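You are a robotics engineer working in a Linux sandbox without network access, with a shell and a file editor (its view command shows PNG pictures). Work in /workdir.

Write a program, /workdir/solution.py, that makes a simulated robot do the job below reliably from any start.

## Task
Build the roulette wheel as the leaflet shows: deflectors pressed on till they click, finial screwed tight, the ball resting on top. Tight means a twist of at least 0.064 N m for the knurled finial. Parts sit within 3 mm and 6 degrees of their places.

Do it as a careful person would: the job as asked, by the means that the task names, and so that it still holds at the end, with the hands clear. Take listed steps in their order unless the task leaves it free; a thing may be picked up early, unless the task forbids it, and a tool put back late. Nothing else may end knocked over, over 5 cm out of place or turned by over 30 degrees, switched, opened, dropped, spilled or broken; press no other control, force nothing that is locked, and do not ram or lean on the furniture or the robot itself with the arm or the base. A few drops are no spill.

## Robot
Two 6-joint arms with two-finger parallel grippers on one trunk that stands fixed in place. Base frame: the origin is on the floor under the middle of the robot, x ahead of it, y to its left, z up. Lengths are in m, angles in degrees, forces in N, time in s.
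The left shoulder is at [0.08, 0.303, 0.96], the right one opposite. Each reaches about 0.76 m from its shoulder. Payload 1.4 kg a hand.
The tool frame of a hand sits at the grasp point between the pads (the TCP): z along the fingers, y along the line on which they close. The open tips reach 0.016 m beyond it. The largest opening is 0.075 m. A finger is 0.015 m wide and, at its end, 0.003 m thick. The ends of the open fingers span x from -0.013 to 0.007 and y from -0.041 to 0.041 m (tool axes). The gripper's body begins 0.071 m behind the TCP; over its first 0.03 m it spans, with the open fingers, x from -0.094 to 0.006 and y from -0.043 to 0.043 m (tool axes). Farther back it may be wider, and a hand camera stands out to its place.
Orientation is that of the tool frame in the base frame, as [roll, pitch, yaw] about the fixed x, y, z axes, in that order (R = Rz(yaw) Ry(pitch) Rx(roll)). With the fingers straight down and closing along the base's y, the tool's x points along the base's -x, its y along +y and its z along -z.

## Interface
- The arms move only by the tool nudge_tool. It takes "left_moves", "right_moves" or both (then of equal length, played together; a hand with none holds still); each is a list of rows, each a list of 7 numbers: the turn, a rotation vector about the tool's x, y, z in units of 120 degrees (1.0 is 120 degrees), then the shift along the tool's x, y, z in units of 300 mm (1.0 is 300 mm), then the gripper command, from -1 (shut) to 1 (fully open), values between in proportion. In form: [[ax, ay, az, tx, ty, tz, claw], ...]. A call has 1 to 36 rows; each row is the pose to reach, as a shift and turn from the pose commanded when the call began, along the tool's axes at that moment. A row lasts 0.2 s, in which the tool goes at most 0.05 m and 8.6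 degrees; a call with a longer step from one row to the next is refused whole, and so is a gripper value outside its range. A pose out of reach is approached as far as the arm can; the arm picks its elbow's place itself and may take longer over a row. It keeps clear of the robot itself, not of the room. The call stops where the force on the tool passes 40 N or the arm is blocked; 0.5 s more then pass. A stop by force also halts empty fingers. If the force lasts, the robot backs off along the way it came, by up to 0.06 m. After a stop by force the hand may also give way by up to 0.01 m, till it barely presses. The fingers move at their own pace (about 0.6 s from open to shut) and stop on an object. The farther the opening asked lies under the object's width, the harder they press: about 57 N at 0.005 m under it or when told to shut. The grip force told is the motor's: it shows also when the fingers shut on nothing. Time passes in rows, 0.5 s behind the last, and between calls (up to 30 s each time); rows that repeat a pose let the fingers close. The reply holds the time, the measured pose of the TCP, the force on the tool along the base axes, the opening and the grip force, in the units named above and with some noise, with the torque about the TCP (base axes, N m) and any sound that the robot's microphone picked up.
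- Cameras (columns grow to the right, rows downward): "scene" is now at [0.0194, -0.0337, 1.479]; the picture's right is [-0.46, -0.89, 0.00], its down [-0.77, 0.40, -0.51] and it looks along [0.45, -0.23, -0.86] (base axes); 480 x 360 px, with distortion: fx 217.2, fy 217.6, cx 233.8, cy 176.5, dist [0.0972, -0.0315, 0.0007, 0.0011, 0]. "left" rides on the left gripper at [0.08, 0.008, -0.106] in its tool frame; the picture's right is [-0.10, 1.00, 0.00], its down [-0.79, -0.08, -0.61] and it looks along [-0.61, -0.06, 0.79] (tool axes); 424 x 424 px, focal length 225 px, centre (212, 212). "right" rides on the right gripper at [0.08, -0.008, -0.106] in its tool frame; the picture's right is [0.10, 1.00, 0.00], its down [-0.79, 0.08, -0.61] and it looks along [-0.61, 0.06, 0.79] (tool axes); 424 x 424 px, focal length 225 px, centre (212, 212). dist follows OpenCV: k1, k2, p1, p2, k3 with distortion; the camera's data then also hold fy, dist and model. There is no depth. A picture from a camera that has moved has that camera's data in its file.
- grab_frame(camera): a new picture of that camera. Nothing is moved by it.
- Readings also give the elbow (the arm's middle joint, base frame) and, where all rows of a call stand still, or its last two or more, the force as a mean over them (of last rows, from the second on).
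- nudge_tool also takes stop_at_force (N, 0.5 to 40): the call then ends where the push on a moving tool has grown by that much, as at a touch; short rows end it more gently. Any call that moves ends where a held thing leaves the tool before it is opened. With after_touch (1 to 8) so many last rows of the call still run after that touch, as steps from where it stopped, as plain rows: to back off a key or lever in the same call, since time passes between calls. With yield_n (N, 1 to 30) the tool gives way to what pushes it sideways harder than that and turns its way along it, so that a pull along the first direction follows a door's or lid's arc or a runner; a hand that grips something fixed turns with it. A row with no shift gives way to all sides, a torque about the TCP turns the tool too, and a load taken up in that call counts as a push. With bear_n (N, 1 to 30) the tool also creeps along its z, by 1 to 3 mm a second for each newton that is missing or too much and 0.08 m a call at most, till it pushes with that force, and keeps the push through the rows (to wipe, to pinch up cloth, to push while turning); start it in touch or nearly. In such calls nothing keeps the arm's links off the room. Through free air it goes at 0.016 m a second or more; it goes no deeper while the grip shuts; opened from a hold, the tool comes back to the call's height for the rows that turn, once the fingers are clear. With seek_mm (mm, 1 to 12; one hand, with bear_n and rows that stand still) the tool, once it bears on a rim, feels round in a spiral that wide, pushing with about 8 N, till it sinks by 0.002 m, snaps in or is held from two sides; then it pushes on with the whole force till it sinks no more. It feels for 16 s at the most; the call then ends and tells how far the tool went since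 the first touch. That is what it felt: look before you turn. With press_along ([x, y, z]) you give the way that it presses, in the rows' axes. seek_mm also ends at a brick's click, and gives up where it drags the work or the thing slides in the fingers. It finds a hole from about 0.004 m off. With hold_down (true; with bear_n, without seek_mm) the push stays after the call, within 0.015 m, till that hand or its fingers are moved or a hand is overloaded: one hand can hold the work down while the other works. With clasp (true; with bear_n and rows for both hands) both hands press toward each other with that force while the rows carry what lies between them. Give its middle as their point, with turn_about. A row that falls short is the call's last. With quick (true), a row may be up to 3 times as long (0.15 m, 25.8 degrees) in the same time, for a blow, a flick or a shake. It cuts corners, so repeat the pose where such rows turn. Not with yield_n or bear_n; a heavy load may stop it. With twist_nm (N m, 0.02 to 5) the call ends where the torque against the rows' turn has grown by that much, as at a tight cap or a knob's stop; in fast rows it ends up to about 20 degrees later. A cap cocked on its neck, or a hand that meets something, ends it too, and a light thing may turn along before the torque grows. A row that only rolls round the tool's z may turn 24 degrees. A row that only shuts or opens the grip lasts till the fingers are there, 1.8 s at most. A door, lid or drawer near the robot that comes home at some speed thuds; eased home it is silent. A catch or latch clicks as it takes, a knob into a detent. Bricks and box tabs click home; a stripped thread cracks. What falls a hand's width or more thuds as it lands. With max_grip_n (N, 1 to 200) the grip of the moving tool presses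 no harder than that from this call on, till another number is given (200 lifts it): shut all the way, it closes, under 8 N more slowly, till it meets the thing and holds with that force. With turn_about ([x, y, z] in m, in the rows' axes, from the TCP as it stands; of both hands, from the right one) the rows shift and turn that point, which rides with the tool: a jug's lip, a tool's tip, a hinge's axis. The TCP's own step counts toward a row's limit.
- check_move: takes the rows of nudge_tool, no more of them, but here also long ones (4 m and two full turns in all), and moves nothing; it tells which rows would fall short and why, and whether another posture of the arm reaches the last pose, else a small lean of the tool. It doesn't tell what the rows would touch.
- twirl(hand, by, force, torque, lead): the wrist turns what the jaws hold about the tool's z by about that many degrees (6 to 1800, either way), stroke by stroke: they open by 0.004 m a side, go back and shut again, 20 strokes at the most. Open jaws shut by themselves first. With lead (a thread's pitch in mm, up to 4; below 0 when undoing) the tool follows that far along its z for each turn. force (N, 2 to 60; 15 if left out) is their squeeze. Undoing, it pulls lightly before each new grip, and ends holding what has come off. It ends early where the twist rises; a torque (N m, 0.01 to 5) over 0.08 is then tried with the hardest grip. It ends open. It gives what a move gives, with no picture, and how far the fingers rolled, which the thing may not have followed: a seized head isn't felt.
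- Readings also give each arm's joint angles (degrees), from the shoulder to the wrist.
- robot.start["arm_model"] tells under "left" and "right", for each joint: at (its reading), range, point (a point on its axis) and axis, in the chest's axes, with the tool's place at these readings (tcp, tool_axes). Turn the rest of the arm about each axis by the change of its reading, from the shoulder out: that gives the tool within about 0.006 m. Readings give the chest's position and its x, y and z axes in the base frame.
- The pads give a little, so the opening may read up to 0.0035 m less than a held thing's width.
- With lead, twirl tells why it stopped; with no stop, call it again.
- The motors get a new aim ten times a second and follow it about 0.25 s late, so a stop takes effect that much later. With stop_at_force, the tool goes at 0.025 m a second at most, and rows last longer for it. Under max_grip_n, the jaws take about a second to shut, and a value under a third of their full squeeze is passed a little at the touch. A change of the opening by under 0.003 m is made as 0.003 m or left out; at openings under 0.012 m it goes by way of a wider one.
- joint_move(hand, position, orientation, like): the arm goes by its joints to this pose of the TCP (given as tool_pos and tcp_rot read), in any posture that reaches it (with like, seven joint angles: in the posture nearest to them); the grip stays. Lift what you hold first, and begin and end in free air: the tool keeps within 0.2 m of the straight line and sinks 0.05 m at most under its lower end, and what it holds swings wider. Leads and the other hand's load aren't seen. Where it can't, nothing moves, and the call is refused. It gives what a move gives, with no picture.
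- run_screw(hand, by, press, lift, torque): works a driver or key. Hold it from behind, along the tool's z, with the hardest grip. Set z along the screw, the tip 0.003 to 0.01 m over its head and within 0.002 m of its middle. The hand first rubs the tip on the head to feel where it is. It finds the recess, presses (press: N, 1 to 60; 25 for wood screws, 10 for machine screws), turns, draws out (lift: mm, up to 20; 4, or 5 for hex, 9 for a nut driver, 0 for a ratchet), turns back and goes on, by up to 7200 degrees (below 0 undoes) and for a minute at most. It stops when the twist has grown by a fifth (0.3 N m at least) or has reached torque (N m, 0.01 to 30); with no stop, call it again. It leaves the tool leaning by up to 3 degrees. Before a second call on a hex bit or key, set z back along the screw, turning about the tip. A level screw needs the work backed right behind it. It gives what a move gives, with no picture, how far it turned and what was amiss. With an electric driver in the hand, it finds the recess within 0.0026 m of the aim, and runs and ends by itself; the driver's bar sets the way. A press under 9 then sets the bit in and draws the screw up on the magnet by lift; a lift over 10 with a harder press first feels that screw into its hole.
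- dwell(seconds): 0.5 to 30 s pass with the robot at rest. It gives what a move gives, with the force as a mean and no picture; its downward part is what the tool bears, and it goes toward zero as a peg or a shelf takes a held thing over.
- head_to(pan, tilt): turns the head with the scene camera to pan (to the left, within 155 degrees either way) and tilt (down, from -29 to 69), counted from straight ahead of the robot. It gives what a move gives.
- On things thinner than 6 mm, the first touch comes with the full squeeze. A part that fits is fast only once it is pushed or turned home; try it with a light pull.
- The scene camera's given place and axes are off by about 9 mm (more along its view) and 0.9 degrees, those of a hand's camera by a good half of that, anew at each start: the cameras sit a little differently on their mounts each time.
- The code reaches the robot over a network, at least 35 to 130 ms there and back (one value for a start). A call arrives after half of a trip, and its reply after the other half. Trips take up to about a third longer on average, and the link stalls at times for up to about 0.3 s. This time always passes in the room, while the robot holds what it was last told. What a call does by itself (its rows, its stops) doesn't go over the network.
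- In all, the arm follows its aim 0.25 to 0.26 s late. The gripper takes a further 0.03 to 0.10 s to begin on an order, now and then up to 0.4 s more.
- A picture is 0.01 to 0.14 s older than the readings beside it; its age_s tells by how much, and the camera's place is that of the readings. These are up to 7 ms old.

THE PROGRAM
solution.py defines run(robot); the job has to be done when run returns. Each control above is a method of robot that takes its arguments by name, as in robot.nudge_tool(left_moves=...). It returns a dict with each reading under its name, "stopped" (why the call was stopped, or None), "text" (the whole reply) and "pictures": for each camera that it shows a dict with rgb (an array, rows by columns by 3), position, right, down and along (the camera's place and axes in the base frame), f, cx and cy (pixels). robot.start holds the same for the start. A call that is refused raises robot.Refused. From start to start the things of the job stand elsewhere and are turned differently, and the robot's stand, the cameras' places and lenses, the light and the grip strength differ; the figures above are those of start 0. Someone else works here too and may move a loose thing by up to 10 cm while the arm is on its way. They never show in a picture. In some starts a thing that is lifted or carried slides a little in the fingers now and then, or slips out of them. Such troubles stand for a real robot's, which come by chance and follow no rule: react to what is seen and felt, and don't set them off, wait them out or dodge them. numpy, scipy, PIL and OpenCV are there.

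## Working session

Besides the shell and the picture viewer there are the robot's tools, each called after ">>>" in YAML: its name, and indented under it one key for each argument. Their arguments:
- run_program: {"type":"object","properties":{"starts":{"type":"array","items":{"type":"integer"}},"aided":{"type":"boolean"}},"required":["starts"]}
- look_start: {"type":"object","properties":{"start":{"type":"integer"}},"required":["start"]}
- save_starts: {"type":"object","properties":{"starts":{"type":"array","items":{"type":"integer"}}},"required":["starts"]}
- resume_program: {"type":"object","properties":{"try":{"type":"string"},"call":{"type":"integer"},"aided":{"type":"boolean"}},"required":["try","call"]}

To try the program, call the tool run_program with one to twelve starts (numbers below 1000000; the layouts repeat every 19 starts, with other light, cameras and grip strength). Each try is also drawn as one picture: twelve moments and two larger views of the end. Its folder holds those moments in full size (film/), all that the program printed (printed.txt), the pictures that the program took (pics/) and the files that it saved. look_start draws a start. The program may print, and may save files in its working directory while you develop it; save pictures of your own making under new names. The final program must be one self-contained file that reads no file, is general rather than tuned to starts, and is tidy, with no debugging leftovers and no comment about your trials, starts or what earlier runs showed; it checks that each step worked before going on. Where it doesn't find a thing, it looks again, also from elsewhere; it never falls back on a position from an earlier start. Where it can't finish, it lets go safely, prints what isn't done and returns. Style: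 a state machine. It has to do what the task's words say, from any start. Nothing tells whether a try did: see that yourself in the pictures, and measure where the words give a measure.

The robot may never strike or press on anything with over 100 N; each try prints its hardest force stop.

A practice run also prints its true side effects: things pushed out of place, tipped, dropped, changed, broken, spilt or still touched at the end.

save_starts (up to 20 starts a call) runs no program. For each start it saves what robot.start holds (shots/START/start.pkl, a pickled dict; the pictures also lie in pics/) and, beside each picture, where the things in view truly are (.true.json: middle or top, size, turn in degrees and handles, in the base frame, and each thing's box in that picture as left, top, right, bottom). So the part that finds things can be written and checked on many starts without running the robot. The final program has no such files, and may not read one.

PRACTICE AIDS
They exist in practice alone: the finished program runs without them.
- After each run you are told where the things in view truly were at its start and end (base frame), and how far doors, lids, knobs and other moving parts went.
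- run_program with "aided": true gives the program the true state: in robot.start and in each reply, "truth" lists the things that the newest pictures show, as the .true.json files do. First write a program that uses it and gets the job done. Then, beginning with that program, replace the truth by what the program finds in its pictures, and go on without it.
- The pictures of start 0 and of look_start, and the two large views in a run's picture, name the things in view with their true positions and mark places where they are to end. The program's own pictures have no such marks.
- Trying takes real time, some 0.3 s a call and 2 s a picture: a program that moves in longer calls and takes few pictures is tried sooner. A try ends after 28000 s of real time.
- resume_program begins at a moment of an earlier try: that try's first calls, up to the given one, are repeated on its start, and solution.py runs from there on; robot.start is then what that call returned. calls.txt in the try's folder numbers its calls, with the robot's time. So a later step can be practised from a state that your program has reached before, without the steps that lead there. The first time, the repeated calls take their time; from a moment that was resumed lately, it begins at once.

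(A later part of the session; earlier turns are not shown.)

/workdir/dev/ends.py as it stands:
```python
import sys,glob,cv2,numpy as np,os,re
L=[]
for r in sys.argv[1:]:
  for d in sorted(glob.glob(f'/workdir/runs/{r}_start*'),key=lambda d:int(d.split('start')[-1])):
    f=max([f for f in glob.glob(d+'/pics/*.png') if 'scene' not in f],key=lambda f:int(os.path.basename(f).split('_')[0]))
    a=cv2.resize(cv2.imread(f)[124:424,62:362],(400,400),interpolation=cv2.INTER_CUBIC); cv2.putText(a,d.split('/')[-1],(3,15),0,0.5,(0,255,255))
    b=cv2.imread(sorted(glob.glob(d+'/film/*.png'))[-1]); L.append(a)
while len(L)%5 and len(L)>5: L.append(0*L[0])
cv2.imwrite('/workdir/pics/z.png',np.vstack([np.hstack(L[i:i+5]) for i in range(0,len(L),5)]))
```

>>> run_program:
  starts: [108,112,101,100,105]

```text
start 108: the program ran to its end; ended at 1685 s after 915 calls; force stops 0; side effects: none; picture: runs/068_start108/film.png
truly, at the start (base frame, m): roulette bowl middle [0.554, -0.002, 0.797], turned -45.0 degrees; white spacer middle [0.663, -0.283, 0.741], turned 37.0 degrees; ball bearing middle [0.678, -0.217, 0.74], turned 46.0 degrees; numbered wheel middle [0.772, -0.138, 0.752], turned -45.0 degrees; wooden cone middle [0.339, 0.088, 0.749], turned -36.0 degrees; brass turret middle [0.283, 0.238, 0.747], turned -116.0 degrees; cross handle middle [0.451, 0.195, 0.74], turned 25.0 degrees; red collar middle [0.418, 0.337, 0.738], turned 91.0 degrees; knurled finial middle [0.516, 0.245, 0.747], turned -133.0 degrees; diamond deflector middle [0.478, 0.359, 0.74], turned 92.0 degrees; diamond deflector middle [0.351, 0.257, 0.74], turned 126.0 degrees; diamond deflector middle [0.393, 0.276, 0.74], turned 142.0 degrees; diamond deflector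 middle [0.308, 0.29, 0.74], turned 68.0 degrees
truly, at the end (base frame, m): roulette bowl middle [0.554, -0.001, 0.797], turned -45.0 degrees; numbered wheel middle [0.554, -0.001, 0.782], turned -75.0 degrees; wooden cone middle [0.553, -0.002, 0.789], turned -67.0 degrees; brass turret middle [0.554, -0.001, 0.816], turned 175.0 degrees; cross handle middle [0.554, -0.002, 0.834], turned -47.0 degrees; red collar middle [0.554, -0.001, 0.843], turned 79.0 degrees; roulette ball middle [0.554, -0.001, 0.878], turned -11.0 degrees; knurled finial middle [0.554, -0.001, 0.86], turned -159.0 degrees; diamond deflector middle [0.627, 0.072, 0.79], turned 134.0 degrees; diamond deflector middle [0.627, -0.075, 0.79], turned -44.0 degrees
FIT: the wheel sticks on the spindle
VERIFY: the bowl is not where it was
The wheel is built.

start 112: the program ran to its end; ended at 1148 s after 715 calls; force stops 0; side effects: none; picture: runs/068_start112/film.png
truly, at the start (base frame, m): roulette bowl middle [0.475, -0.33, 0.797], turned -90.0 degrees; ball bearing middle [0.348, -0.518, 0.74], turned -33.0 degrees; numbered wheel middle [0.588, -0.67, 0.752], turned -43.0 degrees; wooden cone middle [0.581, -0.073, 0.758], turned -162.0 degrees; brass turret middle [0.38, -0.074, 0.747], turned -2.0 degrees; cross handle middle [0.554, -0.106, 0.741], turned -104.0 degrees; red collar middle [0.554, 0.029, 0.738], turned 55.0 degrees; roulette ball middle [0.421, -0.549, 0.753], turned -83.0 degrees; knurled finial middle [0.408, 0.003, 0.747], turned -118.0 degrees; diamond deflector middle [0.481, 0.035, 0.74], turned 83.0 degrees; diamond deflector middle [0.656, -0.066, 0.74], turned 4.0 degrees; diamond deflector middle [0.542, 0.112, 0.74],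 turned -130.0 degrees; diamond deflector middle [0.475, -0.056, 0.74], turned -163.0 degrees; ball stand middle [0.421, -0.549, 0.741], turned -83.0 degrees; price card middle [0.628, 0.675, 0.96], turned -62.0 degrees
truly, at the end (base frame, m): roulette bowl middle [0.475, -0.33, 0.797], turned -90.0 degrees; numbered wheel middle [0.475, -0.33, 0.782], turned -90.0 degrees; wooden cone middle [0.474, -0.33, 0.789], turned 164.0 degrees; brass turret middle [0.475, -0.33, 0.816], turned -43.0 degrees; cross handle middle [0.475, -0.33, 0.834], turned -90.0 degrees; red collar middle [0.475, -0.33, 0.843], turned 6.0 degrees; roulette ball middle [0.475, -0.33, 0.878], turned -64.0 degrees; knurled finial middle [0.475, -0.33, 0.86], turned -119.0 degrees; diamond deflector middle [0.475, -0.434, 0.79], turned -89.0 degrees; diamond deflector middle [0.579, -0.33, 0.79], turned -89.0 degrees; diamond deflector middle [0.371, -0.33, 0.79], turned -90.0 degrees; diamond deflector middle [0.475, -0.226, 0.79], turned -90.0 degrees; ball stand middle [0.42, -0.549, 0.741], turned -84.0 degrees
The cone is not where it seemed to be.
The wheel is built.

start 101: the program ran to its end; ended at 1579 s after 916 calls; force stops 0; side effects: none; picture: runs/068_start101/film.png
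truly, at the start (base frame, m): roulette bowl middle [0.498, 0.032, 0.797], turned -45.0 degrees; white spacer middle [0.548, -0.156, 0.741], turned -107.0 degrees; ball bearing middle [0.607, -0.227, 0.74], turned 77.0 degrees; numbered wheel middle [0.738, -0.073, 0.752], turned -43.0 degrees; wooden cone middle [0.317, 0.171, 0.749], turned 38.0 degrees; brass turret middle [0.245, 0.106, 0.747], turned 91.0 degrees; cross handle middle [0.441, 0.263, 0.74], turned -38.0 degrees; red collar middle [0.39, 0.316, 0.738], turned 74.0 degrees; knurled finial middle [0.452, 0.38, 0.747], turned 109.0 degrees; diamond deflector middle [0.312, 0.377, 0.74], turned 73.0 degrees; diamond deflector middle [0.542, 0.225, 0.74], turned 100.0 degrees; diamond deflector middle [0.238, 0.391, 0.74], turned 163.0 degrees; diamond deflector middle [0.27, 0.288, 0.74], turned -15.0 degrees
truly, at the end (base frame, m): roulette bowl middle [0.498, 0.032, 0.797], turned -45.0 degrees; numbered wheel middle [0.499, 0.032, 0.782], turned -45.0 degrees; wooden cone middle [0.499, 0.033, 0.789], turned 82.0 degrees; brass turret middle [0.498, 0.032, 0.816], turned 145.0 degrees; cross handle middle [0.499, 0.032, 0.834], turned -45.0 degrees; red collar middle [0.499, 0.032, 0.843], turned 78.0 degrees; knurled finial middle [0.498, 0.032, 0.86], turned 63.0 degrees; diamond deflector middle [0.425, 0.106, 0.79], turned -45.0 degrees; diamond deflector middle [0.572, -0.042, 0.79], turned 136.0 degrees; diamond deflector middle [0.572, 0.105, 0.79], turned -46.0 degrees
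PICK: something is in the way of the right hand
PICK: something is in the way of the right hand
VERIFY: the wheel is not at its seat
PICK: something is in the way of the left hand
The wheel is built.

start 100: the program ran to its end; ended at 1047 s after 639 calls; force stops 0; side effects: none; picture: runs/068_start100/film.png
truly, at the start (base frame, m): roulette bowl middle [0.373, -0.337, 0.797], turned -87.0 degrees; white spacer middle [0.316, -0.609, 0.741], turned 71.0 degrees; ball bearing middle [0.261, -0.614, 0.74], turned 134.0 degrees; numbered wheel middle [0.497, -0.67, 0.752], turned -27.0 degrees; wooden cone middle [0.412, -0.03, 0.749], turned 90.0 degrees; brass turret middle [0.321, -0.115, 0.747], turned 167.0 degrees; cross handle middle [0.449, 0.101, 0.74], turned 134.0 degrees; red collar middle [0.434, -0.157, 0.738], turned 50.0 degrees; roulette ball middle [0.325, -0.521, 0.753], turned -89.0 degrees; knurled finial middle [0.56, 0.004, 0.747], turned 81.0 degrees; diamond deflector middle [0.564, -0.089, 0.74], turned -168.0 degrees; diamond deflector middle [0.617, -0.031, 0.74], turned 94.0 degrees; diamond deflector middle [0.558, -0.128, 0.74], turned 0.0 degrees; ball stand middle [0.325, -0.521, 0.741], turned -89.0 degrees; roulette leaflet middle [0.706, -0.302, 0.868], turned -94.0 degrees; brown chip carrier middle [0.506, 0.72, 0.87], turned -60.0 degrees
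truly, at the end (base frame, m): roulette bowl middle [0.373, -0.337, 0.797], turned -87.0 degrees; numbered wheel middle [0.373, -0.337, 0.782], turned -87.0 degrees; wooden cone middle [0.372, -0.337, 0.789], turned 39.0 degrees; brass turret middle [0.372, -0.337, 0.816], turned 104.0 degrees; cross handle middle [0.372, -0.337, 0.834], turned 3.0 degrees; red collar middle [0.373, -0.337, 0.843], turned -4.0 degrees; roulette ball middle [0.373, -0.337, 0.878], turned -46.0 degrees; knurled finial middle [0.373, -0.337, 0.86], turned -7.0 degrees; diamond deflector middle [0.477, -0.332, 0.79], turned 94.0 degrees; diamond deflector middle [0.378, -0.441, 0.79], turned -86.0 degrees; diamond deflector middle [0.269, -0.343, 0.79], turned -87.0 degrees; ball stand middle [0.324, -0.521, 0.741], turned -89.0 degrees
The wheel is built.

start 105: the program ran to its end; ended at 1316 s after 831 calls; force stops 0; side effects: none; picture: runs/068_start105/film.png
truly, at the start (base frame, m): roulette bowl middle [0.513, -0.334, 0.797], turned -88.0 degrees; white spacer middle [0.351, -0.579, 0.741], turned -137.0 degrees; ball bearing middle [0.435, -0.591, 0.74], turned -79.0 degrees; numbered wheel middle [0.567, -0.615, 0.752], turned -84.0 degrees; wooden cone middle [0.367, -0.099, 0.749], turned 11.0 degrees; brass turret middle [0.449, 0.03, 0.753], turned 158.0 degrees; cross handle middle [0.616, -0.077, 0.74], turned 10.0 degrees; red collar middle [0.512, -0.059, 0.738], turned 36.0 degrees; roulette ball middle [0.369, -0.528, 0.753], turned -92.0 degrees; knurled finial middle [0.585, -0.003, 0.747], turned 161.0 degrees; diamond deflector middle [0.522, -0.121, 0.74], turned -21.0 degrees; diamond deflector middle [0.467, 0.142, 0.74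], turned -23.0 degrees; diamond deflector middle [0.448, 0.049, 0.74], turned -21.0 degrees; ball stand middle [0.369, -0.528, 0.741], turned -92.0 degrees; price card middle [0.628, 0.675, 0.96], turned -62.0 degrees
truly, at the end (base frame, m): roulette bowl middle [0.513, -0.334, 0.797], turned -88.0 degrees; numbered wheel middle [0.513, -0.334, 0.782], turned -88.0 degrees; wooden cone middle [0.513, -0.334, 0.789], turned -47.0 degrees; brass turret middle [0.513, -0.334, 0.816], turned 149.0 degrees; cross handle middle [0.513, -0.334, 0.834], turned 2.0 degrees; red collar middle [0.513, -0.334, 0.843], turned 4.0 degrees; knurled finial middle [0.513, -0.334, 0.86], turned 124.0 degrees; diamond deflector middle [0.617, -0.331, 0.79], turned -86.0 degrees; diamond deflector middle [0.51, -0.23, 0.79], turned 92.0 degrees; diamond deflector middle [0.516, -0.438, 0.79], turned -87.0 degrees; diamond deflector middle [0.409, -0.337, 0.79], turned 92.0 degrees; ball stand middle [0.369, -0.528, 0.741], turned -92.0 degrees
PICK: the deflector does not show under the hand
The deflector is not where it seemed to be.
The wheel is built.
```

```bash
cd /workdir && md5sum solution.py && python3 dev/ends.py 068 && ls runs/068_start108 && cat runs/068_start108/printed.txt | head -50
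```

```text
66c658573af589ab94e2a57befd1e0bc  solution.py
calls.txt
film
film.png
pics
printed.txt
solution.py
FIT: the wheel sticks on the spindle
VERIFY: the bowl is not where it was
The wheel is built.
```

View /workdir/runs/068_start108/film.png

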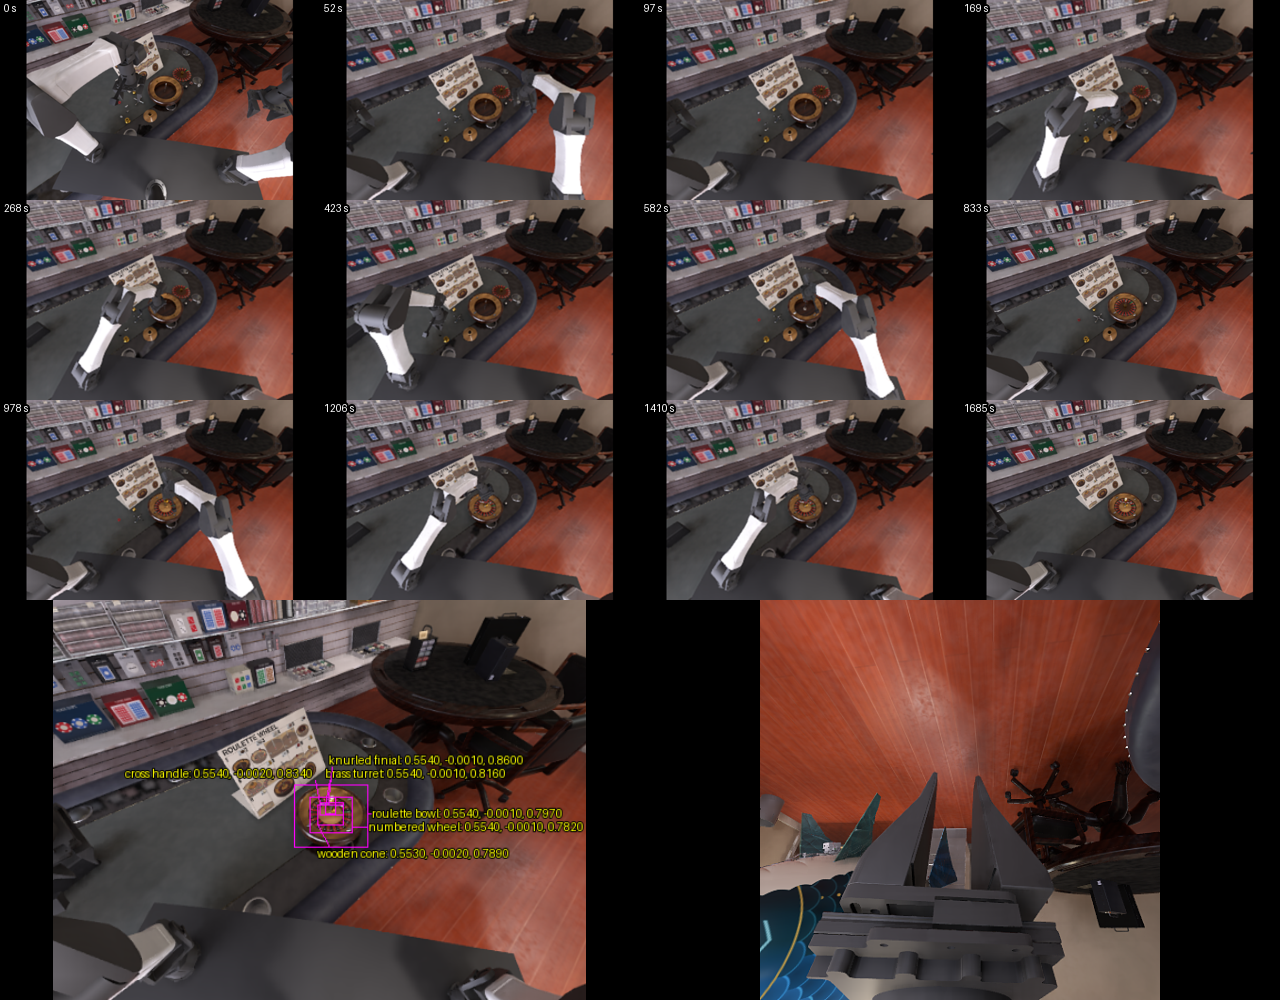

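View /workdir/pics/z.png

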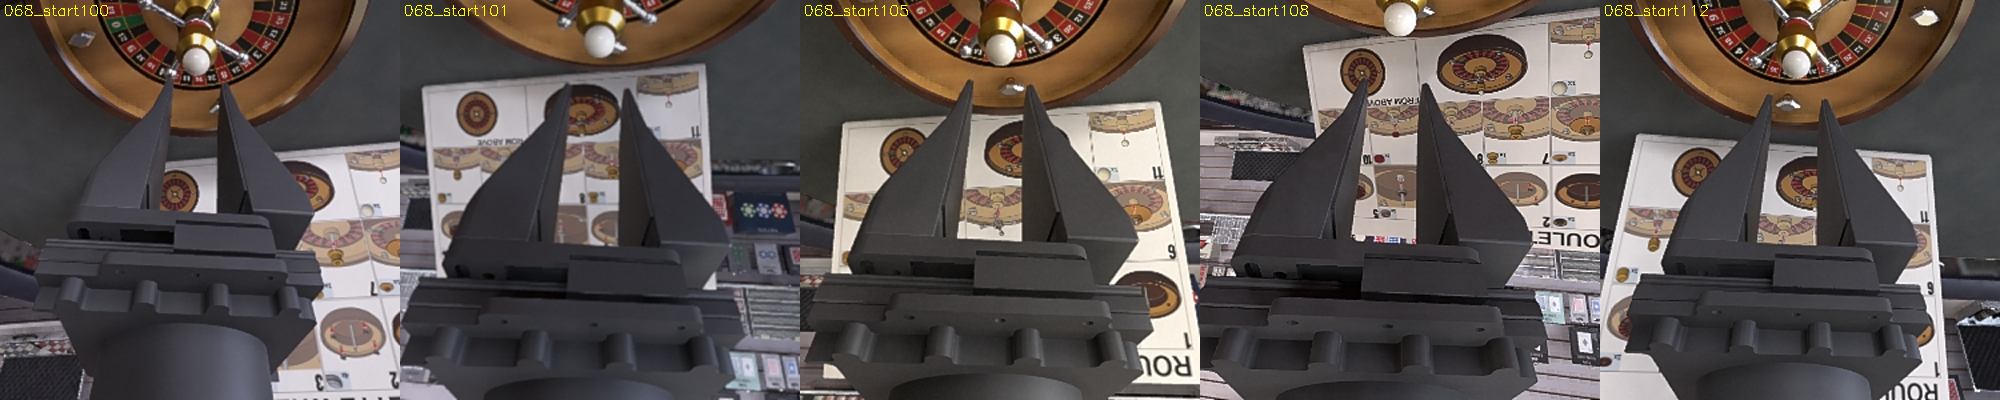

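```bash
cd /workdir && ls dev src 2>/dev/null | head -120; cat mk.sh; grep -n "wheel" solution.py | head -120
```

```text
dev:
aid.py
ba.py
bak
bowl_fit.pkl
bowlba.py
close.pkl
cq.py
crop.py
data.py
dbg.py
det.py
det.sh
det2.py
ds.py
e1.py
e2.py
e3.py
e4.py
e5.py
e6.py
edges.py
ends.py
eng.py
env.py
errfit.py
g.sh
grip_fit.pkl
grip_obs.pkl
gripba.py
gripba2.py
hd.py
kin.py
layouts.pkl
lg.sh
lib0.py
mk_heads.py
mkset.py
mv.py
names.py
only_cam.py
only_defl.py
only_drag.py
only_pinch.py
only_reach.py
only_scramble.py
only_shift.py
only_survey.py
only_wheel.py
ov.py
p.py
prof.py
rec.py
rep.sh
replay.py
rp.py
rq.py
sets
sight.pkl
slam.py
sm.py
sv.py
t1.py
t10.py
t11.py
t12.py
t13.py
t2.py
t20.py
t21.py
t22.py
t23.py
t24.py
t25.py
t26.py
t27.py
t28.py
t29.py
t3.py
t30.py
t31.py
t32.py
t33.py
t34.py
t35.py
t36.py
t37.py
t38.py
t39.py
t4.py
t40.py
t41.py
t42.py
t43.py
t44.py
t45.py
t5.py
t6.py
t7.py
t8.py
t9.py
t_b2.py
t_ball.py
t_calls.py
t_cast.py
t_cast2.py
t_cast3.py
t_close.py
t_cmd.py
t_col.py
t_cross.py
t_fs.py
t_jag.py
t_kin.py
t_lay.py
t_mc.py
t_mc0.py
t_miss.py
t_mv.py
t_push.py
#!/bin/bash
# usage: mk.sh [dev files...]   builds solution.py; without arguments, the final one
cd /workdir
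if [ $# -eq 0 ]; then
  cat $(ls src/[a-z]_*.py | grep -v a_trace) | grep -v -E '^\s+trace\(' > solution.py
else
  cat src/[a-z]_*.py > solution.py
  for f in "$@"; do cat dev/$f.py >> solution.py; done
fi
python3 -m py_compile solution.py && wc -l solution.py
1:"""Builds the roulette wheel of the leaflet.
559:    Kind('wheel', WHEEL, red, (62, 10), 0.38, 24.4, (16, 27), 30, copies=1),
921:    """Angles round a wheel at this pose, and how much of a colour its pockets show there; NaN where hidden."""
928:    """Where the green pocket lies on a wheel at this pose; None if it does not show."""
935:def wheel_turn(view, T):
936:    """How far a wheel is turned from this pose.  Without the green pocket, the red ones tell a small turn."""
1387:        if seen and thing.name == 'wheel':
1388:            thing.place = thing.place @ upright((0, 0, 0), wheel_turn(view, thing.pose))
1392:        """The bowl must show at or very near its place, unless the wheel in the hand hides most of it."""
1412:        if part.name == 'wheel':
1413:            turn = upright((0, 0, 0), wheel_turn(view, view.hand @ part.place))
1690:        The wheel may go on wrongly turned; it is then turned right on the spindle, stroke by stroke.
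1780:    def plan_tow(self, wheel):
1781:        """A carry that has the cone draw a far wheel nearer and go back, or else takes it to the arm for that."""
1782:        arm = min(self.arms, key=lambda arm: arm.distance(wheel.centre))
1784:        if cone is None or arm.distance(wheel.centre) < self.FAR:
1790:            return Carry(costs.min(), cone, arm, np.unravel_index(costs.argmin(), costs.shape), cone.pose, towed=wheel)
1793:    def hooks(self, arm, wheel):
1794:        """Ways to hook the rim of the held cone behind the wheel's hub: the cost, the hand's pose and the pull.
1798:        cone, hub, others = arm.held, pos(wheel.pose), self.things(wheel)
1802:            if clearance(apply(shifts[2:] @ wheel.pose, wheel.shape.points), others).min() < 8 * MM:
1807:            onward = min(self.grasp_costs(arm, wheel, shifts[-1] @ wheel.pose).min(), 20 - length)
1864:            if self.see(view, part, 0.05) and (part.name != 'wheel' or green_pocket(view, part.pose) is not None):
1924:    def tow(self, arm, wheel):
1925:        """Draws the wheel nearer with the cone in the hand."""
1927:        _, hook, pull = min(self.hooks(arm, wheel), key=lambda way: way[0], default=(0, None, None))
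1929:            raise Trouble('no room to draw the wheel nearer')
1930:        hook = pose(-pos(wheel.pose)) @ hook
1931:        self.travel(arm, pose(pos(wheel.pose) + 0.04 * UP) @ hook)
1934:            self.see(arm.view(), wheel, 0.1)
1935:            arm.settle(pose(pos(wheel.pose) + height * UP) @ hook, 2 * MM)
1937:        self.put(wheel, pose(pull - 8 * MM * unit(pull)) @ wheel.pose, 0.01)
2039:        """Presses the part down with a twist, for a close fit binds at some turns.  The wheel and cross go back."""
2223:            if part.name == 'wheel':
2225:                twist, sure = wrap(heading(carry.goal[:, 0]) + wheel_turn(view, T)), green_pocket(view, T) is not None
2244:    ORDER = 'spacer', 'bearing', 'wheel', 'cone', 'turret', 'cross', 'collar', 'finial', 'ball'
2265:        print('Not done: ' + ', '.join(kind.name for kind, _ in self.todo) if self.todo else 'The wheel is built.')
2302:        if kind.name == 'wheel' and self.troubles < 3:
```

```bash
cd /workdir && ls src && sed -n 915,960p solution.py && sed -n 1370,1440p solution.py
```

```text
a_math.py
a_trace.py
b_shapes.py
c_models.py
d_vision.py
e_arm.py
f_bench.py
h_handling.py
k_fitting.py
z_machine.py
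    flat = best(True)
    leaning = best(False) if kind.leans else flat
    return leaning if leaning.score > flat.score + 0.1 and tilt_of(leaning.pose) > 4 * DEG else flat


def pockets(view, T, paint):
    """Angles round a wheel at this pose, and how much of a colour its pockets show there; NaN where hidden."""
    angles = np.arange(360) * DEG
    pixels = view.project(apply(T, np.multiply.outer([0.056, 0.061, 0.066], level(angles)) + 10 * MM * UP))
    return angles, np.where(view.shows(pixels), paint(sample(view.image, pixels)), np.nan).mean(0)


def green_pocket(view, T):
    """Where the green pocket lies on a wheel at this pose; None if it does not show."""
    angles, share = np.nan_to_num(pockets(view, T, green))
    near = abs(wrap(angles - angles[:, None])) < 8 * DEG
    sums = near @ share
    return heading((share * near[sums.argmax()]) @ level(angles)) if sums.max() > 4 else None


def wheel_turn(view, T):
    """How far a wheel is turned from this pose.  Without the green pocket, the red ones tell a small turn."""
    turn = green_pocket(view, T) or 0.0
    angles, share = pockets(view, T @ upright((0, 0, 0), turn), red)
    shown = np.isfinite(share)
    if shown.sum() < 40:
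        return turn
    return turn + np.angle((share[shown] - share[shown].mean()) @ np.exp(18.5j * angles[shown])) / 18.5


# --------------------------------------------------------------------------- calibration and arms

class Trouble(Exception):
    """A step did not work out as planned."""


class Calibration:
    """A Kalman filter over the errors of both arms' readings and the places of the things seen.

    An arm's errors: six joint offsets, shift and tilt of its base, the give of three joints under
    weight, a step in the tool's frame, and what is left over in each joint at the present posture.
    """
    LEFT_OVER = np.full(6, 0.12 * DEG)
    SIGMAS = np.hstack([np.array([0.8, 0.6, 0.6, 2.5, 1.5, 4]) * DEG, [5 * MM] * 3, [0.3 * DEG, 0.5 * DEG],
                        [0.001, 0.002, 0.003], spread(0.8 * MM, 0.25 * DEG), LEFT_OVER])
    SIZE = len(SIGMAS)
        return self.accept(view, self.bowl, fit([(view, BOWL)], start, prior, doubt, (2, 1.5), others), 0.6)

    def see(self, view, thing, slack=0.0):
        """Tells whether a view shows a thing at about its place, and learns from that."""
        if self.bowl in (thing, thing.carrier):
            return self.see_bowl(view)

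        def best_fit():
            return search(view, thing.shape, thing.pose, self.calibration.doubt(view, thing), self.things(thing))

        if thing not in self.parts:
            return self.accept(view, thing, best_fit(), 0.7)
        found = judged(view, thing.kind, best_fit())
        if found.score > thing.kind.least and found.count >= 15 and self.calibration.surprise(view, thing, found) > 12:
            self.calibration.loosen(thing)
            found = judged(view, thing.kind, best_fit())
        seen = self.accept(view, thing, found, thing.kind.least - slack)
        if seen and thing.name == 'wheel':
            thing.place = thing.place @ upright((0, 0, 0), wheel_turn(view, thing.pose))
        return seen

    def check_bowl(self, view):
        """The bowl must show at or very near its place, unless the wheel in the hand hides most of it."""
        held = [view.arm.held] if view.arm.held else []
        if self.see_bowl(view) or len(view.outline(BOWL, self.bowl.pose, held)) <= 80:
            return
        self.calibration.loosen(self.bowl)
        if not self.see_bowl(view):
            self.bowl_found = False
            raise Trouble('the bowl is not where it was')

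    def close_view(self, arm, part, turn=0.0):
        return self.look_at(arm, part.centre, 0.17 + part.kind.radius, yaw=heading(part.centre - arm.chain.base) + turn)

    def see_held(self, view):
        """Finds how the part lies between the fingers."""
        part, turn = view.arm.held, np.kron(np.eye(2), axes(view.hand))
        prior = view.hand @ part.gripped
        play = turn @ variances(np.array([1.5, 0.4, 1.0]) * MM, np.array([0.4, 0.5, 1.5]) * DEG) @ turn.T
        found = search(view, part.shape, prior, play + misreading(view.eye, part))
        doubt = play + misreading(view.eye, part, 5)
        part.place = inv(view.hand) @ moved(prior, play @ np.linalg.solve(doubt, gap(found.pose, prior)))
        if part.name == 'wheel':
            turn = upright((0, 0, 0), wheel_turn(view, view.hand @ part.place))
            part.place, part.gripped = part.place @ turn, part.gripped @ turn
        return found.score

    # ---- finding the bowl

    def park(self):
        """Takes both arms up and aside, before anything is known of the table."""
        for arm in self.arms:
            arm.glide(raised(arm.read, max(1.04 - arm.read[2, 3], 0.001)))
            arm.swing(self.parking(arm))

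    def head_look(self, pan, tilt):
        self.robot.head_to(pan=float(pan), tilt=float(tilt))
        return head_view(self.robot.grab_frame(camera='scene')['pictures']['scene'])

    def spot_bowl(self):
        """The bowl and the leaflet, as the head's camera sees them."""
        self.use(None)
        first = self.robot.start['head pan, tilt'][0]
        for turn in (0, -30, 30, -60, 60):
            view = self.head_look(first + turn, 50)
            place, score = spot_bowl(view)
            if score > 0.42:
                if self.calibrated:
                    return place, self.leaflet.pose
                leaflet, contrast = spot_leaflet(view, place)
                if contrast > 0.25:
```

```bash
cd /workdir && sed -n 1590,2020p solution.py
```

```text
        self.calibration.put(part, upright([*pos(T)[:2], floors[abs(floors - T[2, 3]).argmin()]], heading(T[:, 0])),
                             standing(shift, turn, min(np.ptp(floors), shift / 2) / 2))


# ------------------------------------------------------------------------------------- handling

@dataclass
class Carry:
    """Which arm takes which part by which grasp, and the pose in which the part is to end."""
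    cost: float
    part: Part = None
    arm: Arm = None
    grasp: tuple = None        # An index into the part's grasps; for the bowl, the hand's pose in its frame.
    goal: np.ndarray = None
    seat: np.ndarray = None    # With a seat, the goal is in the bowl's frame; without, on the table.
    towed: Part = None         # What the part is to draw nearer on its way.
    fast: bool = False         # A deflector has clicked, or a finial has taken the twist.


class Handler(Bench):
    """Plans how to carry parts, picks them up and sets them down.

    Costs of grasps are tables like a kind's grasps: a row for each turn in which the part is
    shaped alike.  A part that is taken by one grasp can be left by any other in the same column.
    """
    GAP, RAIL, FAR, RELAY_COST, MOST_SHIFT = 6 * MM, 0.045, 0.72, 0.7, 0.038

    def outside(self, points):
        """How far points lie outside the part of the table that the things stood on."""
        return (points[..., :2] @ self.border[:, :2].T + self.border[:, 2]).max(-1)

    def room(self, hands, opening, things):
        """The hand's clearance at these poses; away from the things, the table may have a rail."""
        points = apply(hands, hand_points(opening))
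        body = points[:, 2 * len(FINGER.points):]
        height = body[..., 2] - TABLE
        low = height < self.RAIL
        height[low] = np.minimum(height[low], 0.03 - self.outside(body[low]))
        return np.min([clearance(points, things, 0.012), height.min(-1) - 5 * MM,
                       10 * (points[..., 2].min(-1) - TABLE)], 0)

    def grasp_costs(self, arm, part, T, lift=0.05, gap=GAP, columns=True, without=()):
        """What each grasp costs for the part at a pose and up to `lift` above; infinite if it fails."""
        hands, opening = T @ part.kind.grasps, part.kind.width + 2 * gap
        pitch, slope = np.arctan2(-hands[..., 2, 0], -hands[..., 2, 2]), abs(hands[..., 2, 1])
        usable = columns & (abs(pitch - 12 * DEG) < 52 * DEG) & (slope < 0.5)
        usable[usable] = arm.chain.slack(arm.chain.inverse(hands[usable])) > -13 * DEG
        costs = np.full(usable.shape, np.inf)
        if usable.any():
            hands, pitch, slope = hands[usable], pitch[usable], slope[usable]
            q = arm.joints_for(np.array([hands, raised(hands, lift)]))
            slack = arm.chain.slack(q).min(0)
            room = np.where(slack > DEG, 1.0, 0.0)
            for height in (0, 0.02):
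                free = room > 0
                room[free] = np.minimum(room[free], self.room(raised(hands[free], height), opening,
                                                              self.things(part, *without)))
            posture = (0.1 * abs(q[0, :, 5]) + np.maximum(25 * DEG - slack, 0) + 5 * np.maximum(3 - slack / DEG, 0)
                       + 0.3 * arm.chain.strain(q).max(0))
            tips = apply(hands, np.array([[0, opening / 2, TIP], [0, -opening / 2, TIP]]))
            risk = 100 * np.maximum(6 * MM - room, 0) + 30 * np.maximum(self.outside(tips).max(-1), 0)
            costs[usable] = np.where(room > 0, abs(pitch) + np.maximum(-pitch, 0) + slope + posture + risk, np.inf)
        return costs + abs(part.kind.yaw) * (part.name == 'deflector') + 20 * part.kind.pinch

    def lying_on(self, part):
        """The loose parts that cover some of this one."""
        points = apply(part.pose, part.shape.points)
        return [other for other in self.loose(part)
                if other.askew and other.centre[2] > part.centre[2] and other.hides(points, part.centre + UP).any()]

    def take_costs(self, arm, part, without=()):
        costs = np.full(part.kind.grasps.shape[:2], np.inf)
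        if part.carrier is arm:
            costs[part.grasp] = 0
        elif part.carrier not in self.arms and set(self.lying_on(part)) <= set(without):
            costs = self.grasp_costs(arm, part, part.pose, without=without)
            hands = part.pose @ part.kind.grasps
            for line in part.tried:
                costs += 2 * (hands[..., :3, 1] @ line) ** 6
            if not part.carrier:
                usable = np.isfinite(costs)
                costs[usable] += self.bowl.hides(pos(hands[usable] @ arm.mount), part.centre - 3 * MM * UP)
        return costs

    def seat_costs(self, arm, part, seat):
        kind = part.kind
        costs = 2 * self.grasp_costs(arm, part, self.bowl.pose @ raised(seat, kind.drop),
                                     SPINDLE_TOP + 0.025 - kind.seat - kind.drop, 4 * MM)
        costs += 6 * np.maximum(kind.pitch - 30 * DEG, 0)
        if part.name == 'deflector':
            behind_spindle = abs(wrap(heading(pos(seat @ kind.grasps @ arm.mount)) - heading(pos(seat)))) > 155 * DEG
            costs += 2 * (behind_spindle & (kind.pitch > 20 * DEG))
        if part.name == 'finial':
            stroke = np.isfinite(costs).sum(0)
            costs += np.where(stroke > 6, 25 / np.maximum(stroke, 1), np.inf)
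        return costs

    def turn_costs(self, part, seat):
        """What it costs to take a part in one of its turns and to leave it in another.

        The wheel may go on wrongly turned; it is then turned right on the spindle, stroke by stroke.
        """
        turn = part.kind.angles - part.kind.angles[:, None]
        miss = abs(wrap(turn, part.kind.period))
        costs = np.where(miss > DEG, 1 + 0.1 * miss, 0)
        if part.carrier is not self.bowl:
            return costs
        now = heading((inv(seat) @ part.place)[:, 0])
        in_one_stroke = abs(wrap(turn - now)) < min(part.kind.period / 2, 100 * DEG)
        return np.where(in_one_stroke & (miss < max(abs(now) - 20 * DEG, DEG)), costs + miss, np.inf)

    def plan_fitting(self, part, seat, takes, gives):
        """The best way to carry a part straight to its seat."""
        carries = []
        for arm in self.arms:
            totals = takes[arm][:, None] + gives[arm] + self.turn_costs(part, seat)[..., None]
            i, j, column = np.unravel_index(totals.argmin(), totals.shape)
            carries.append(Carry(totals.min(), part, arm, (i, column), seat @ part.kind.turns[j - i], seat))
        return min(carries, key=lambda carry: carry.cost)

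    def free_spots(self, part, away):
        """Poses on the table with room round them, so far away from the part; last, where a held one came from."""
        if part.name == 'ball' and part.carrier and self.stand.place is not None:
            return raised(self.stand.pose, part.kind.floors[0])[None]
        centre = pos(self.bowl.pose)
        spots = self.random.permutation(grid(centre[0] + steps(0.6, 0.015), centre[1] + steps(0.6, 0.015), [TABLE]))
        spots = spots[(self.outside(spots) < 0.01 - part.kind.radius) & (norm(spots - part.centre) > away)]
        missed = [place for other in self.parts if other.place is None for place in self.mistaken.get(other.kind, [])]
        for bad in self.bad_spots + missed:
            spots = spots[norm(spots - bad) > 0.05 + part.kind.radius]
        taken = KDTree(np.vstack([apply(thing.pose, thing.shape.points)[:, :2] for thing in self.things(part)]))
        spots = spots[(taken.query(spots[:, :2])[0] > part.kind.radius + 0.018)
                      & (clearance(spots[:, None] + 0.02 * UP, [self.leaflet], 0.08) > 0.07)]
        spots = upright(spots[:250], self.random.uniform(0, 2 * math.pi, len(spots[:250])))
        return np.vstack([spots, [part.came_from]]) if part.carrier and part.came_from is not None else spots

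    def plan_relay(self, part, takes, gives=None, rest=np.eye(4)):
        """The best way to set a part down elsewhere, flat or as `rest` tells, and to go on from there."""
        def onward(T):
            if gives is None:
                return norm(pos(T) - pos(part.pose))
            costs = [(self.grasp_costs(arm, part, T, columns=worthwhile(gives[arm])).min(0) + gives[arm].min(0)).min()
                     for arm in self.arms]
            return min(*costs, 20 + 10 * norm(pos(T) - pos(self.bowl.pose)))

        def worthwhile(costs):
            return costs.min(0) < costs.min() + (5 if tilt_of(part.pose) > 60 * DEG else 0.8)

        best, tried = Carry(np.inf), 0
        away = max(0.04 + part.kind.radius * (gives is None), (2 * part.kind.radius + 0.01) * part.askew)
        for T in self.free_spots(part, away) @ rest:
            for arm in self.arms:
                puts = self.grasp_costs(arm, part, T, columns=worthwhile(takes[arm]))
                totals = takes[arm].min(0) + puts.min(0) + self.RELAY_COST + 0.5 * (arm not in self.calibrated)
                column = totals.argmin()
                if totals[column] < best.cost:
                    i, j = takes[arm][:, column].argmin(), puts[:, column].argmin()
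                    carry = Carry(totals[column] + onward(T), part, arm, (i, column), T @ part.kind.turns[j - i])
                    best, tried = min(best, carry, key=lambda carry: carry.cost), tried + 1
            if tried > (25 if best.cost < 20 else 60):
                break
        return best

    def plan(self, parts, seats):
        """The best next carry that brings one of the parts to one of the seats, or nearer to it."""
        takes = {part: {arm: self.take_costs(arm, part) for arm in self.arms} for part in parts}
        gives = [{arm: self.seat_costs(arm, parts[0], seat) for arm in self.arms} for seat in seats]
        direct = [self.plan_fitting(part, seat, takes[part], give) for part in parts for seat, give in zip(seats, gives)
                  if not part.askew or part.carrier is self.bowl]
        best = min([Carry(np.inf)] + direct, key=lambda carry: carry.cost)

        def least(costs):
            return min(table.min() for table in costs.values())

        part, give = min(parts, key=lambda part: least(takes[part])), min(gives, key=least, default=None)
        if not np.isfinite(least(takes[part])) or part.carrier is self.bowl or (part.name == 'ball' and best.part):
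            return best
        if give is None or best.cost > least(takes[part]) + least(give) + 2 * self.RELAY_COST:
            best = min(best, self.plan_relay(part, takes[part], give), key=lambda carry: carry.cost)
        return best if best.part else self.plan_turn(part, takes[part])

    def plan_turn(self, part, takes):
        """Lays a part that is on its side so that it can be stood up from there."""
        kind = part.kind
        if not kind.sideways.any() or (tilt_of(part.pose) < 60 * DEG and not part.carrier):
            return Carry(np.inf)
        standing_up = np.where(kind.sideways | (kind.pitch > 55 * DEG), np.inf, np.zeros(kind.grasps.shape[:2]))
        lying = pose([-kind.height / 2, 0, kind.radius], rot([0, math.pi / 2, 0]))
        return self.plan_relay(part, takes, dict.fromkeys(self.arms, standing_up), lying)

    def plan_tow(self, wheel):
        """A carry that has the cone draw a far wheel nearer and go back, or else takes it to the arm for that."""
        arm = min(self.arms, key=lambda arm: arm.distance(wheel.centre))
        cone = next((part for part in self.loose() if part.name == 'cone' and not part.askew), None)
        if cone is None or arm.distance(wheel.centre) < self.FAR:
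            return Carry(np.inf)
        takes = {other: self.take_costs(other, cone) for other in self.arms}
        steep = np.where(abs(cone.kind.pitch) < 32 * DEG, 0 * cone.kind.angles[:, None], np.inf)
        costs = takes[arm] + steep
        if np.isfinite(costs).any():
            return Carry(costs.min(), cone, arm, np.unravel_index(costs.argmin(), costs.shape), cone.pose, towed=wheel)
        return self.plan_relay(cone, takes, {other: steep + 20 * (other is not arm) for other in self.arms})

    def hooks(self, arm, wheel):
        """Ways to hook the rim of the held cone behind the wheel's hub: the cost, the hand's pose and the pull.

        With one finger above the other, the pull cannot tip the cone between them.
        """
        cone, hub, others = arm.held, pos(wheel.pose), self.things(wheel)
        tilts = pose(R=rot(np.outer(np.arange(60, 96, 7) * DEG, [0, -1, 0]))) @ pose([cone.kind.radius, 0, 0])
        for way, length in grid(heading(hub - arm.chain.base) + steps(40, 10) * DEG, [0.025, 0.04, 0.055, 0.07]):
            shifts = pose(np.outer(np.linspace(0, -length, 5), level(way)))
            if clearance(apply(shifts[2:] @ wheel.pose, wheel.shape.points), others).min() < 8 * MM:
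                continue
            cones = upright(hub + 0.024 * (UP + level(way)), way) @ tilts[:, None] @ cone.kind.turns
            hands = cones.reshape(-1, 4, 4) @ inv(cone.place)
            hands = hands[arm.reaches(np.array([hands, raised(hands, 0.04), shifts[-1] @ hands])).min(0) > 8 * DEG]
            onward = min(self.grasp_costs(arm, wheel, shifts[-1] @ wheel.pose).min(), 20 - length)
            costs = onward + 0.3 * arm.chain.strain(arm.joints_for(hands)) - 5 * abs(hands[:, 2, 1])
            for cost, hand in zip(costs, hands):
                if self.room(shifts @ hand, arm.opening, self.things()).min() > 0.01:
                    yield cost, hand, pos(shifts[-1]) - 8 * MM * level(way)

    def take_cost(self, parts, without=()):
        return min(self.take_costs(arm, part, without).min() for arm in self.arms for part in parts)

    def in_the_way(self, parts):
        """A loose part without which one of these could be gripped."""
        for part in parts if np.isinf(self.take_cost(parts)) else ():
            loose = sorted(self.loose(part), key=lambda other: norm(other.centre - part.centre) - other.kind.radius)
            for without in [[other] for other in loose[:4]] + [loose[:2], loose[:4]]:
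                if np.isfinite(self.take_cost([part], without)):
                    yield without[0]

    def rim_grips(self, pull, effort):
        """For each arm, the best way to hold the bowl by the part of its rim that goes ahead."""
        turn, side, pitch = grid(steps(40, 10), [-90, 90], [-15, 0, 15, 30]).T * DEG
        R = hand_axes(heading(pull) + turn + side, pitch)
        tips = pos(self.bowl.pose) + RIM_RADIUS * level(heading(pull) + turn) + RIM_BASE * UP
        hands = pose(tips - TIP * R[..., 2], R)
        free = self.room(hands, RIM_WIDTH + 2 * self.GAP, self.things()) > MM
        for arm in self.arms:
            q = arm.joints_for(np.array([hands, raised(hands, 0.04), pose(pull) @ hands]))
            costs = effort + 4 * abs(turn) + abs(pitch) + arm.chain.strain(q).max(0)
            costs[~free | (arm.chain.slack(q).min(0) < 8 * DEG)] = np.inf
            yield Carry(costs.min(), self.bowl, arm, inv(self.bowl.pose) @ hands[costs.argmin()],
                        pose(pull) @ self.bowl.pose)

    def plan_shift(self, parts, seats):
        """A way to draw the bowl a little aside, if it bars all grasps of the parts or a seat is out of reach."""
        def effort():
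            return self.take_cost(parts) + max(min(self.seat_costs(arm, parts[0], seat).min() for arm in self.arms)
                                               for seat in seats)

        now, carries = self.bowl.pose, [Carry(np.inf)]
        others = [thing for thing in self.things(self.bowl) if not thing.carrier]
        pulls = self.MOST_SHIFT * level(np.arange(0, 360, 20) * DEG) + [*self.bowl_places, pos(now)][0] - pos(now)
        for pull in pulls * [1, 1, 0] if np.isinf(effort()) else ():
            self.bowl.place = pose(pull) @ now
            cost = effort() if clearance(apply(self.bowl.pose, BARE_BOWL.points), others) > 0.01 else np.inf
            self.bowl.place = now
            if np.isfinite(cost):
                carries += self.rim_grips(pull, cost)
        return min(carries, key=lambda carry: carry.cost)

    # ---- doing

    def inspect(self, part):
        """Looks closely at a part and at what stands round it; tells whether it is there."""
        arm = self.arm_for(part.centre)
        for turn in (0, 50, -50):
            view = self.close_view(arm, part, turn * DEG)
            if view.share_in_sight(self.bowl) > 0.4:
                self.check_bowl(view)
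            if self.see(view, part, 0.05) and (part.name != 'wheel' or green_pocket(view, part.pose) is not None):
                self.suspects += [other for other in self.loose(part) if view.share_in_sight(other) > 0.8
                                  and not self.see(view, other) and not other.inspected
                                  and norm(other.centre - part.centre) < 0.08 + other.kind.radius]
                return True
        return False

    def steer(self, view, part):
        """Learns where a part is from the hand: from the part, or from the bowl if that hides it."""
        edges = [len(view.outline(part.shape, part.pose, screens)) for screens in ([self.bowl], [])]
        return self.see(view, part, 0.1) or edges[0] < 0.8 * edges[1] and self.see_bowl(view)

    def pick(self, carry):
        """Grips the part and lifts it, unless it is on its spindle already."""
        arm, part, kind = carry.arm, carry.part, carry.part.kind
        grasp, above = kind.grasps[carry.grasp], kind.height - kind.lows[0] + 8 * MM
        part.inspected = False
        part.tried.append((part.pose @ grasp)[:3, 1])
        self.calibrate(arm)
        self.travel(arm, raised(part.pose @ grasp, above + 0.03))
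        arm.set_opening(kind.width + 2 * self.GAP + 3 * MM)
        for height in (above, 4 * MM, 0):
            if not self.steer(arm.view(), part) and height > 4 * MM:
                self.suspects.append(part)
                raise Trouble(f'the {part.name} does not show under the hand')
            arm.settle(raised(part.pose @ grasp, height), within=0.8 * MM + height / 5)
        self.steer(arm.view(), part)
        arm.set_opening(0, max_grip_n=kind.grip)
        step = gap(inv(arm.pose) @ part.pose, inv(grasp))
        if abs(arm.opening + MM - kind.width) > 4 * MM:
            arm.set_opening(max(arm.opening, kind.width) + 2 * self.GAP)
            self.suspects.append(part)
            raise Trouble(f'the fingers did not close on the {part.name}')
        if part.askew:
            self.leads.append(pos(part.pose))
        if part.name == 'ball' and part.pose[2, 3] > TABLE + kind.floors.mean():
            self.calibration.put(self.stand, upright([*pos(part.pose)[:2], TABLE]), standing(2 * MM, DEG))
        threaded = part.carrier is self.bowl
        part.came_from = None if threaded or part.askew else part.pose
        part.carrier, part.grasp, arm.held = arm, carry.grasp, part
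        part.place = part.gripped = moved(inv(grasp), step * [1, 0, 1, 0, 1, 0])
        if not threaded:
            arm.rise(0.04)
            self.check_grip(arm)

    def check_grip(self, arm):
        if arm.held and arm.opening < arm.held.kind.width - 6 * MM:
            part, arm.held = arm.held, None
            self.lose(part)
            raise Trouble(f'the {part.name} slipped out of the fingers')

    def lose(self, part):
        self.leads.append(pos(part.pose) * [1, 1, 0] + TABLE * UP)
        part.carrier = part.place = None

    def release(self, arm, gap):
        part, arm.held = arm.held, None
        arm.set_opening(arm.opening + 2 * gap)
        part.hand_over(self.bowl)

    def tow(self, arm, wheel):
        """Draws the wheel nearer with the cone in the hand."""
        self.see_held(arm.view())
        _, hook, pull = min(self.hooks(arm, wheel), key=lambda way: way[0], default=(0, None, None))
        if hook is None:
            raise Trouble('no room to draw the wheel nearer')
        hook = pose(-pos(wheel.pose)) @ hook
        self.travel(arm, pose(pos(wheel.pose) + 0.04 * UP) @ hook)
        for height in (0.02, 0):
            self.check_grip(arm)
            self.see(arm.view(), wheel, 0.1)
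            arm.settle(pose(pos(wheel.pose) + height * UP) @ hook, 2 * MM)
        arm.line(pose(pull) @ arm.pose, touching=True)
        self.put(wheel, pose(pull - 8 * MM * unit(pull)) @ wheel.pose, 0.01)
        arm.rise(0.04)

    def shift(self, carry):
        """Draws the bowl along the table by its rim.  The soft arm trails, so it pulls on till it is there."""
        arm, tips = carry.arm, pose([0, 0, TIP])
        self.calibrate(arm)
        self.travel(arm, raised(self.bowl.pose @ carry.grasp, 0.04))
        arm.set_opening(RIM_WIDTH + 2 * self.GAP)
        for height in (0.015, 0):
            self.check_bowl(arm.view())
            arm.settle(raised(self.bowl.pose @ carry.grasp, height), 1.5 * MM)
        arm.set_opening(0, max_grip_n=200)
        start, pull = pos(arm.pose @ tips), pos(carry.goal) - pos(self.bowl.pose)
        self.bowl_places.append(pos(self.bowl.pose))
        for _ in range(8 if abs(arm.opening - RIM_WIDTH) < 6 * MM else 0):
            rest = (start + pull - pos(arm.pose @ tips)) * [1, 1, 0]
            if norm(rest) < 5 * MM or not arm.glide(pose(0.8 * rest) @ arm.command, 0.2, touching=True):
                break
        arm.rise(0, touching=True)
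        self.bowl.place, self.bowl_found = pose((pos(arm.pose @ tips) - start) * [1, 1, 0]) @ self.bowl.pose, False
        arm.set_opening(RIM_WIDTH + 2 * self.GAP)
        arm.rise(0.04)

    def set_down(self, carry):
        arm, part = carry.arm, carry.part
        self.see_held(arm.view())
        T = carry.goal @ inv(part.place)
        self.travel(arm, raised(T, 0.04))
        self.check_grip(arm)
        self.bad_spots.append(pos(carry.goal))
        arm.settle(raised(T, 0.012), within=2 * MM)
        for depth in (3 * MM, 8 * MM, 13 * MM):
            arm.line(raised(T, -depth), touching=True)
            if arm.pose[2, 3] > T[2, 3] - depth + 3 * MM:
                break
        put_back = part.came_from is not None and norm(pos(carry.goal) - pos(part.came_from)) < 0.01
        if arm.pose[2, 3] > T[2, 3] + (0.02 if put_back else 7 * MM):
            raise Trouble(f'the {part.name} did not get down to the table')
        self.bad_spots.pop()
        arm.rise(0, touching=True)
        self.release(arm, self.GAP)
        self.put(part, pose([*pos(part.pose)[:2], carry.goal[2, 3]], axes(carry.goal)), 3 * MM)
        arm.rise(part.kind.height + 0.02)


# -------------------------------------------------------------------------------------- fitting

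class Fitter(Handler):
    """Fits the held part into the bowl.  Heights count from the part's goal."""
    TWIST, TWIST_GRIP, THREAD, THREAD_PITCH, MOST_STROKES = 0.11, 16, 6 * MM, 1 * MM, 50
    AIMS = np.array(4 * [(0, 0)] + [(1.5, 0), (-1.5, 0), (3, 0), (-3, 0), (0, 0), (0, 1.5), (0, -1.5)]) * MM
    SUNK = 3.3 * MM

    def hand_at(self, carry, height, aside=0.0):
        return pose(height * UP + aside) @ self.bowl.pose @ carry.goal @ inv(carry.part.place)

    def offset(self, carry):
        return pos(carry.part.pose) - pos(self.bowl.pose @ carry.goal)

    def look(self, carry):
        """Where the part is from its goal, by sight."""
        self.check_grip(carry.arm)
        view = carry.arm.view()
        self.see_held(view)
        self.check_bowl(view)
        return self.offset(carry)

    def align(self, carry, height, within):
        self.look(carry)
        carry.arm.settle(self.hand_at(carry, height), within)

    def approach(self, carry):
        kind = carry.part.kind
        self.travel(carry.arm, self.hand_at(carry, max(SPINDLE_TOP, kind.gate) + 0.025 - kind.seat))
        self.align(carry, kind.gate - kind.seat + 0.012, 1.2 * MM)

    def lower(self, carry, height, aside=0.0, **options):
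        """Lowers the part, which the soft arm does gently; gives the height at which it then is."""
        carry.arm.line(self.hand_at(carry, height, aside), touching=True, **options)
        return self.offset(carry)[2]

    def wriggle(self, carry, height):
        """Lowers the part slowly, in small circles, so that it finds its way over an edge."""
```

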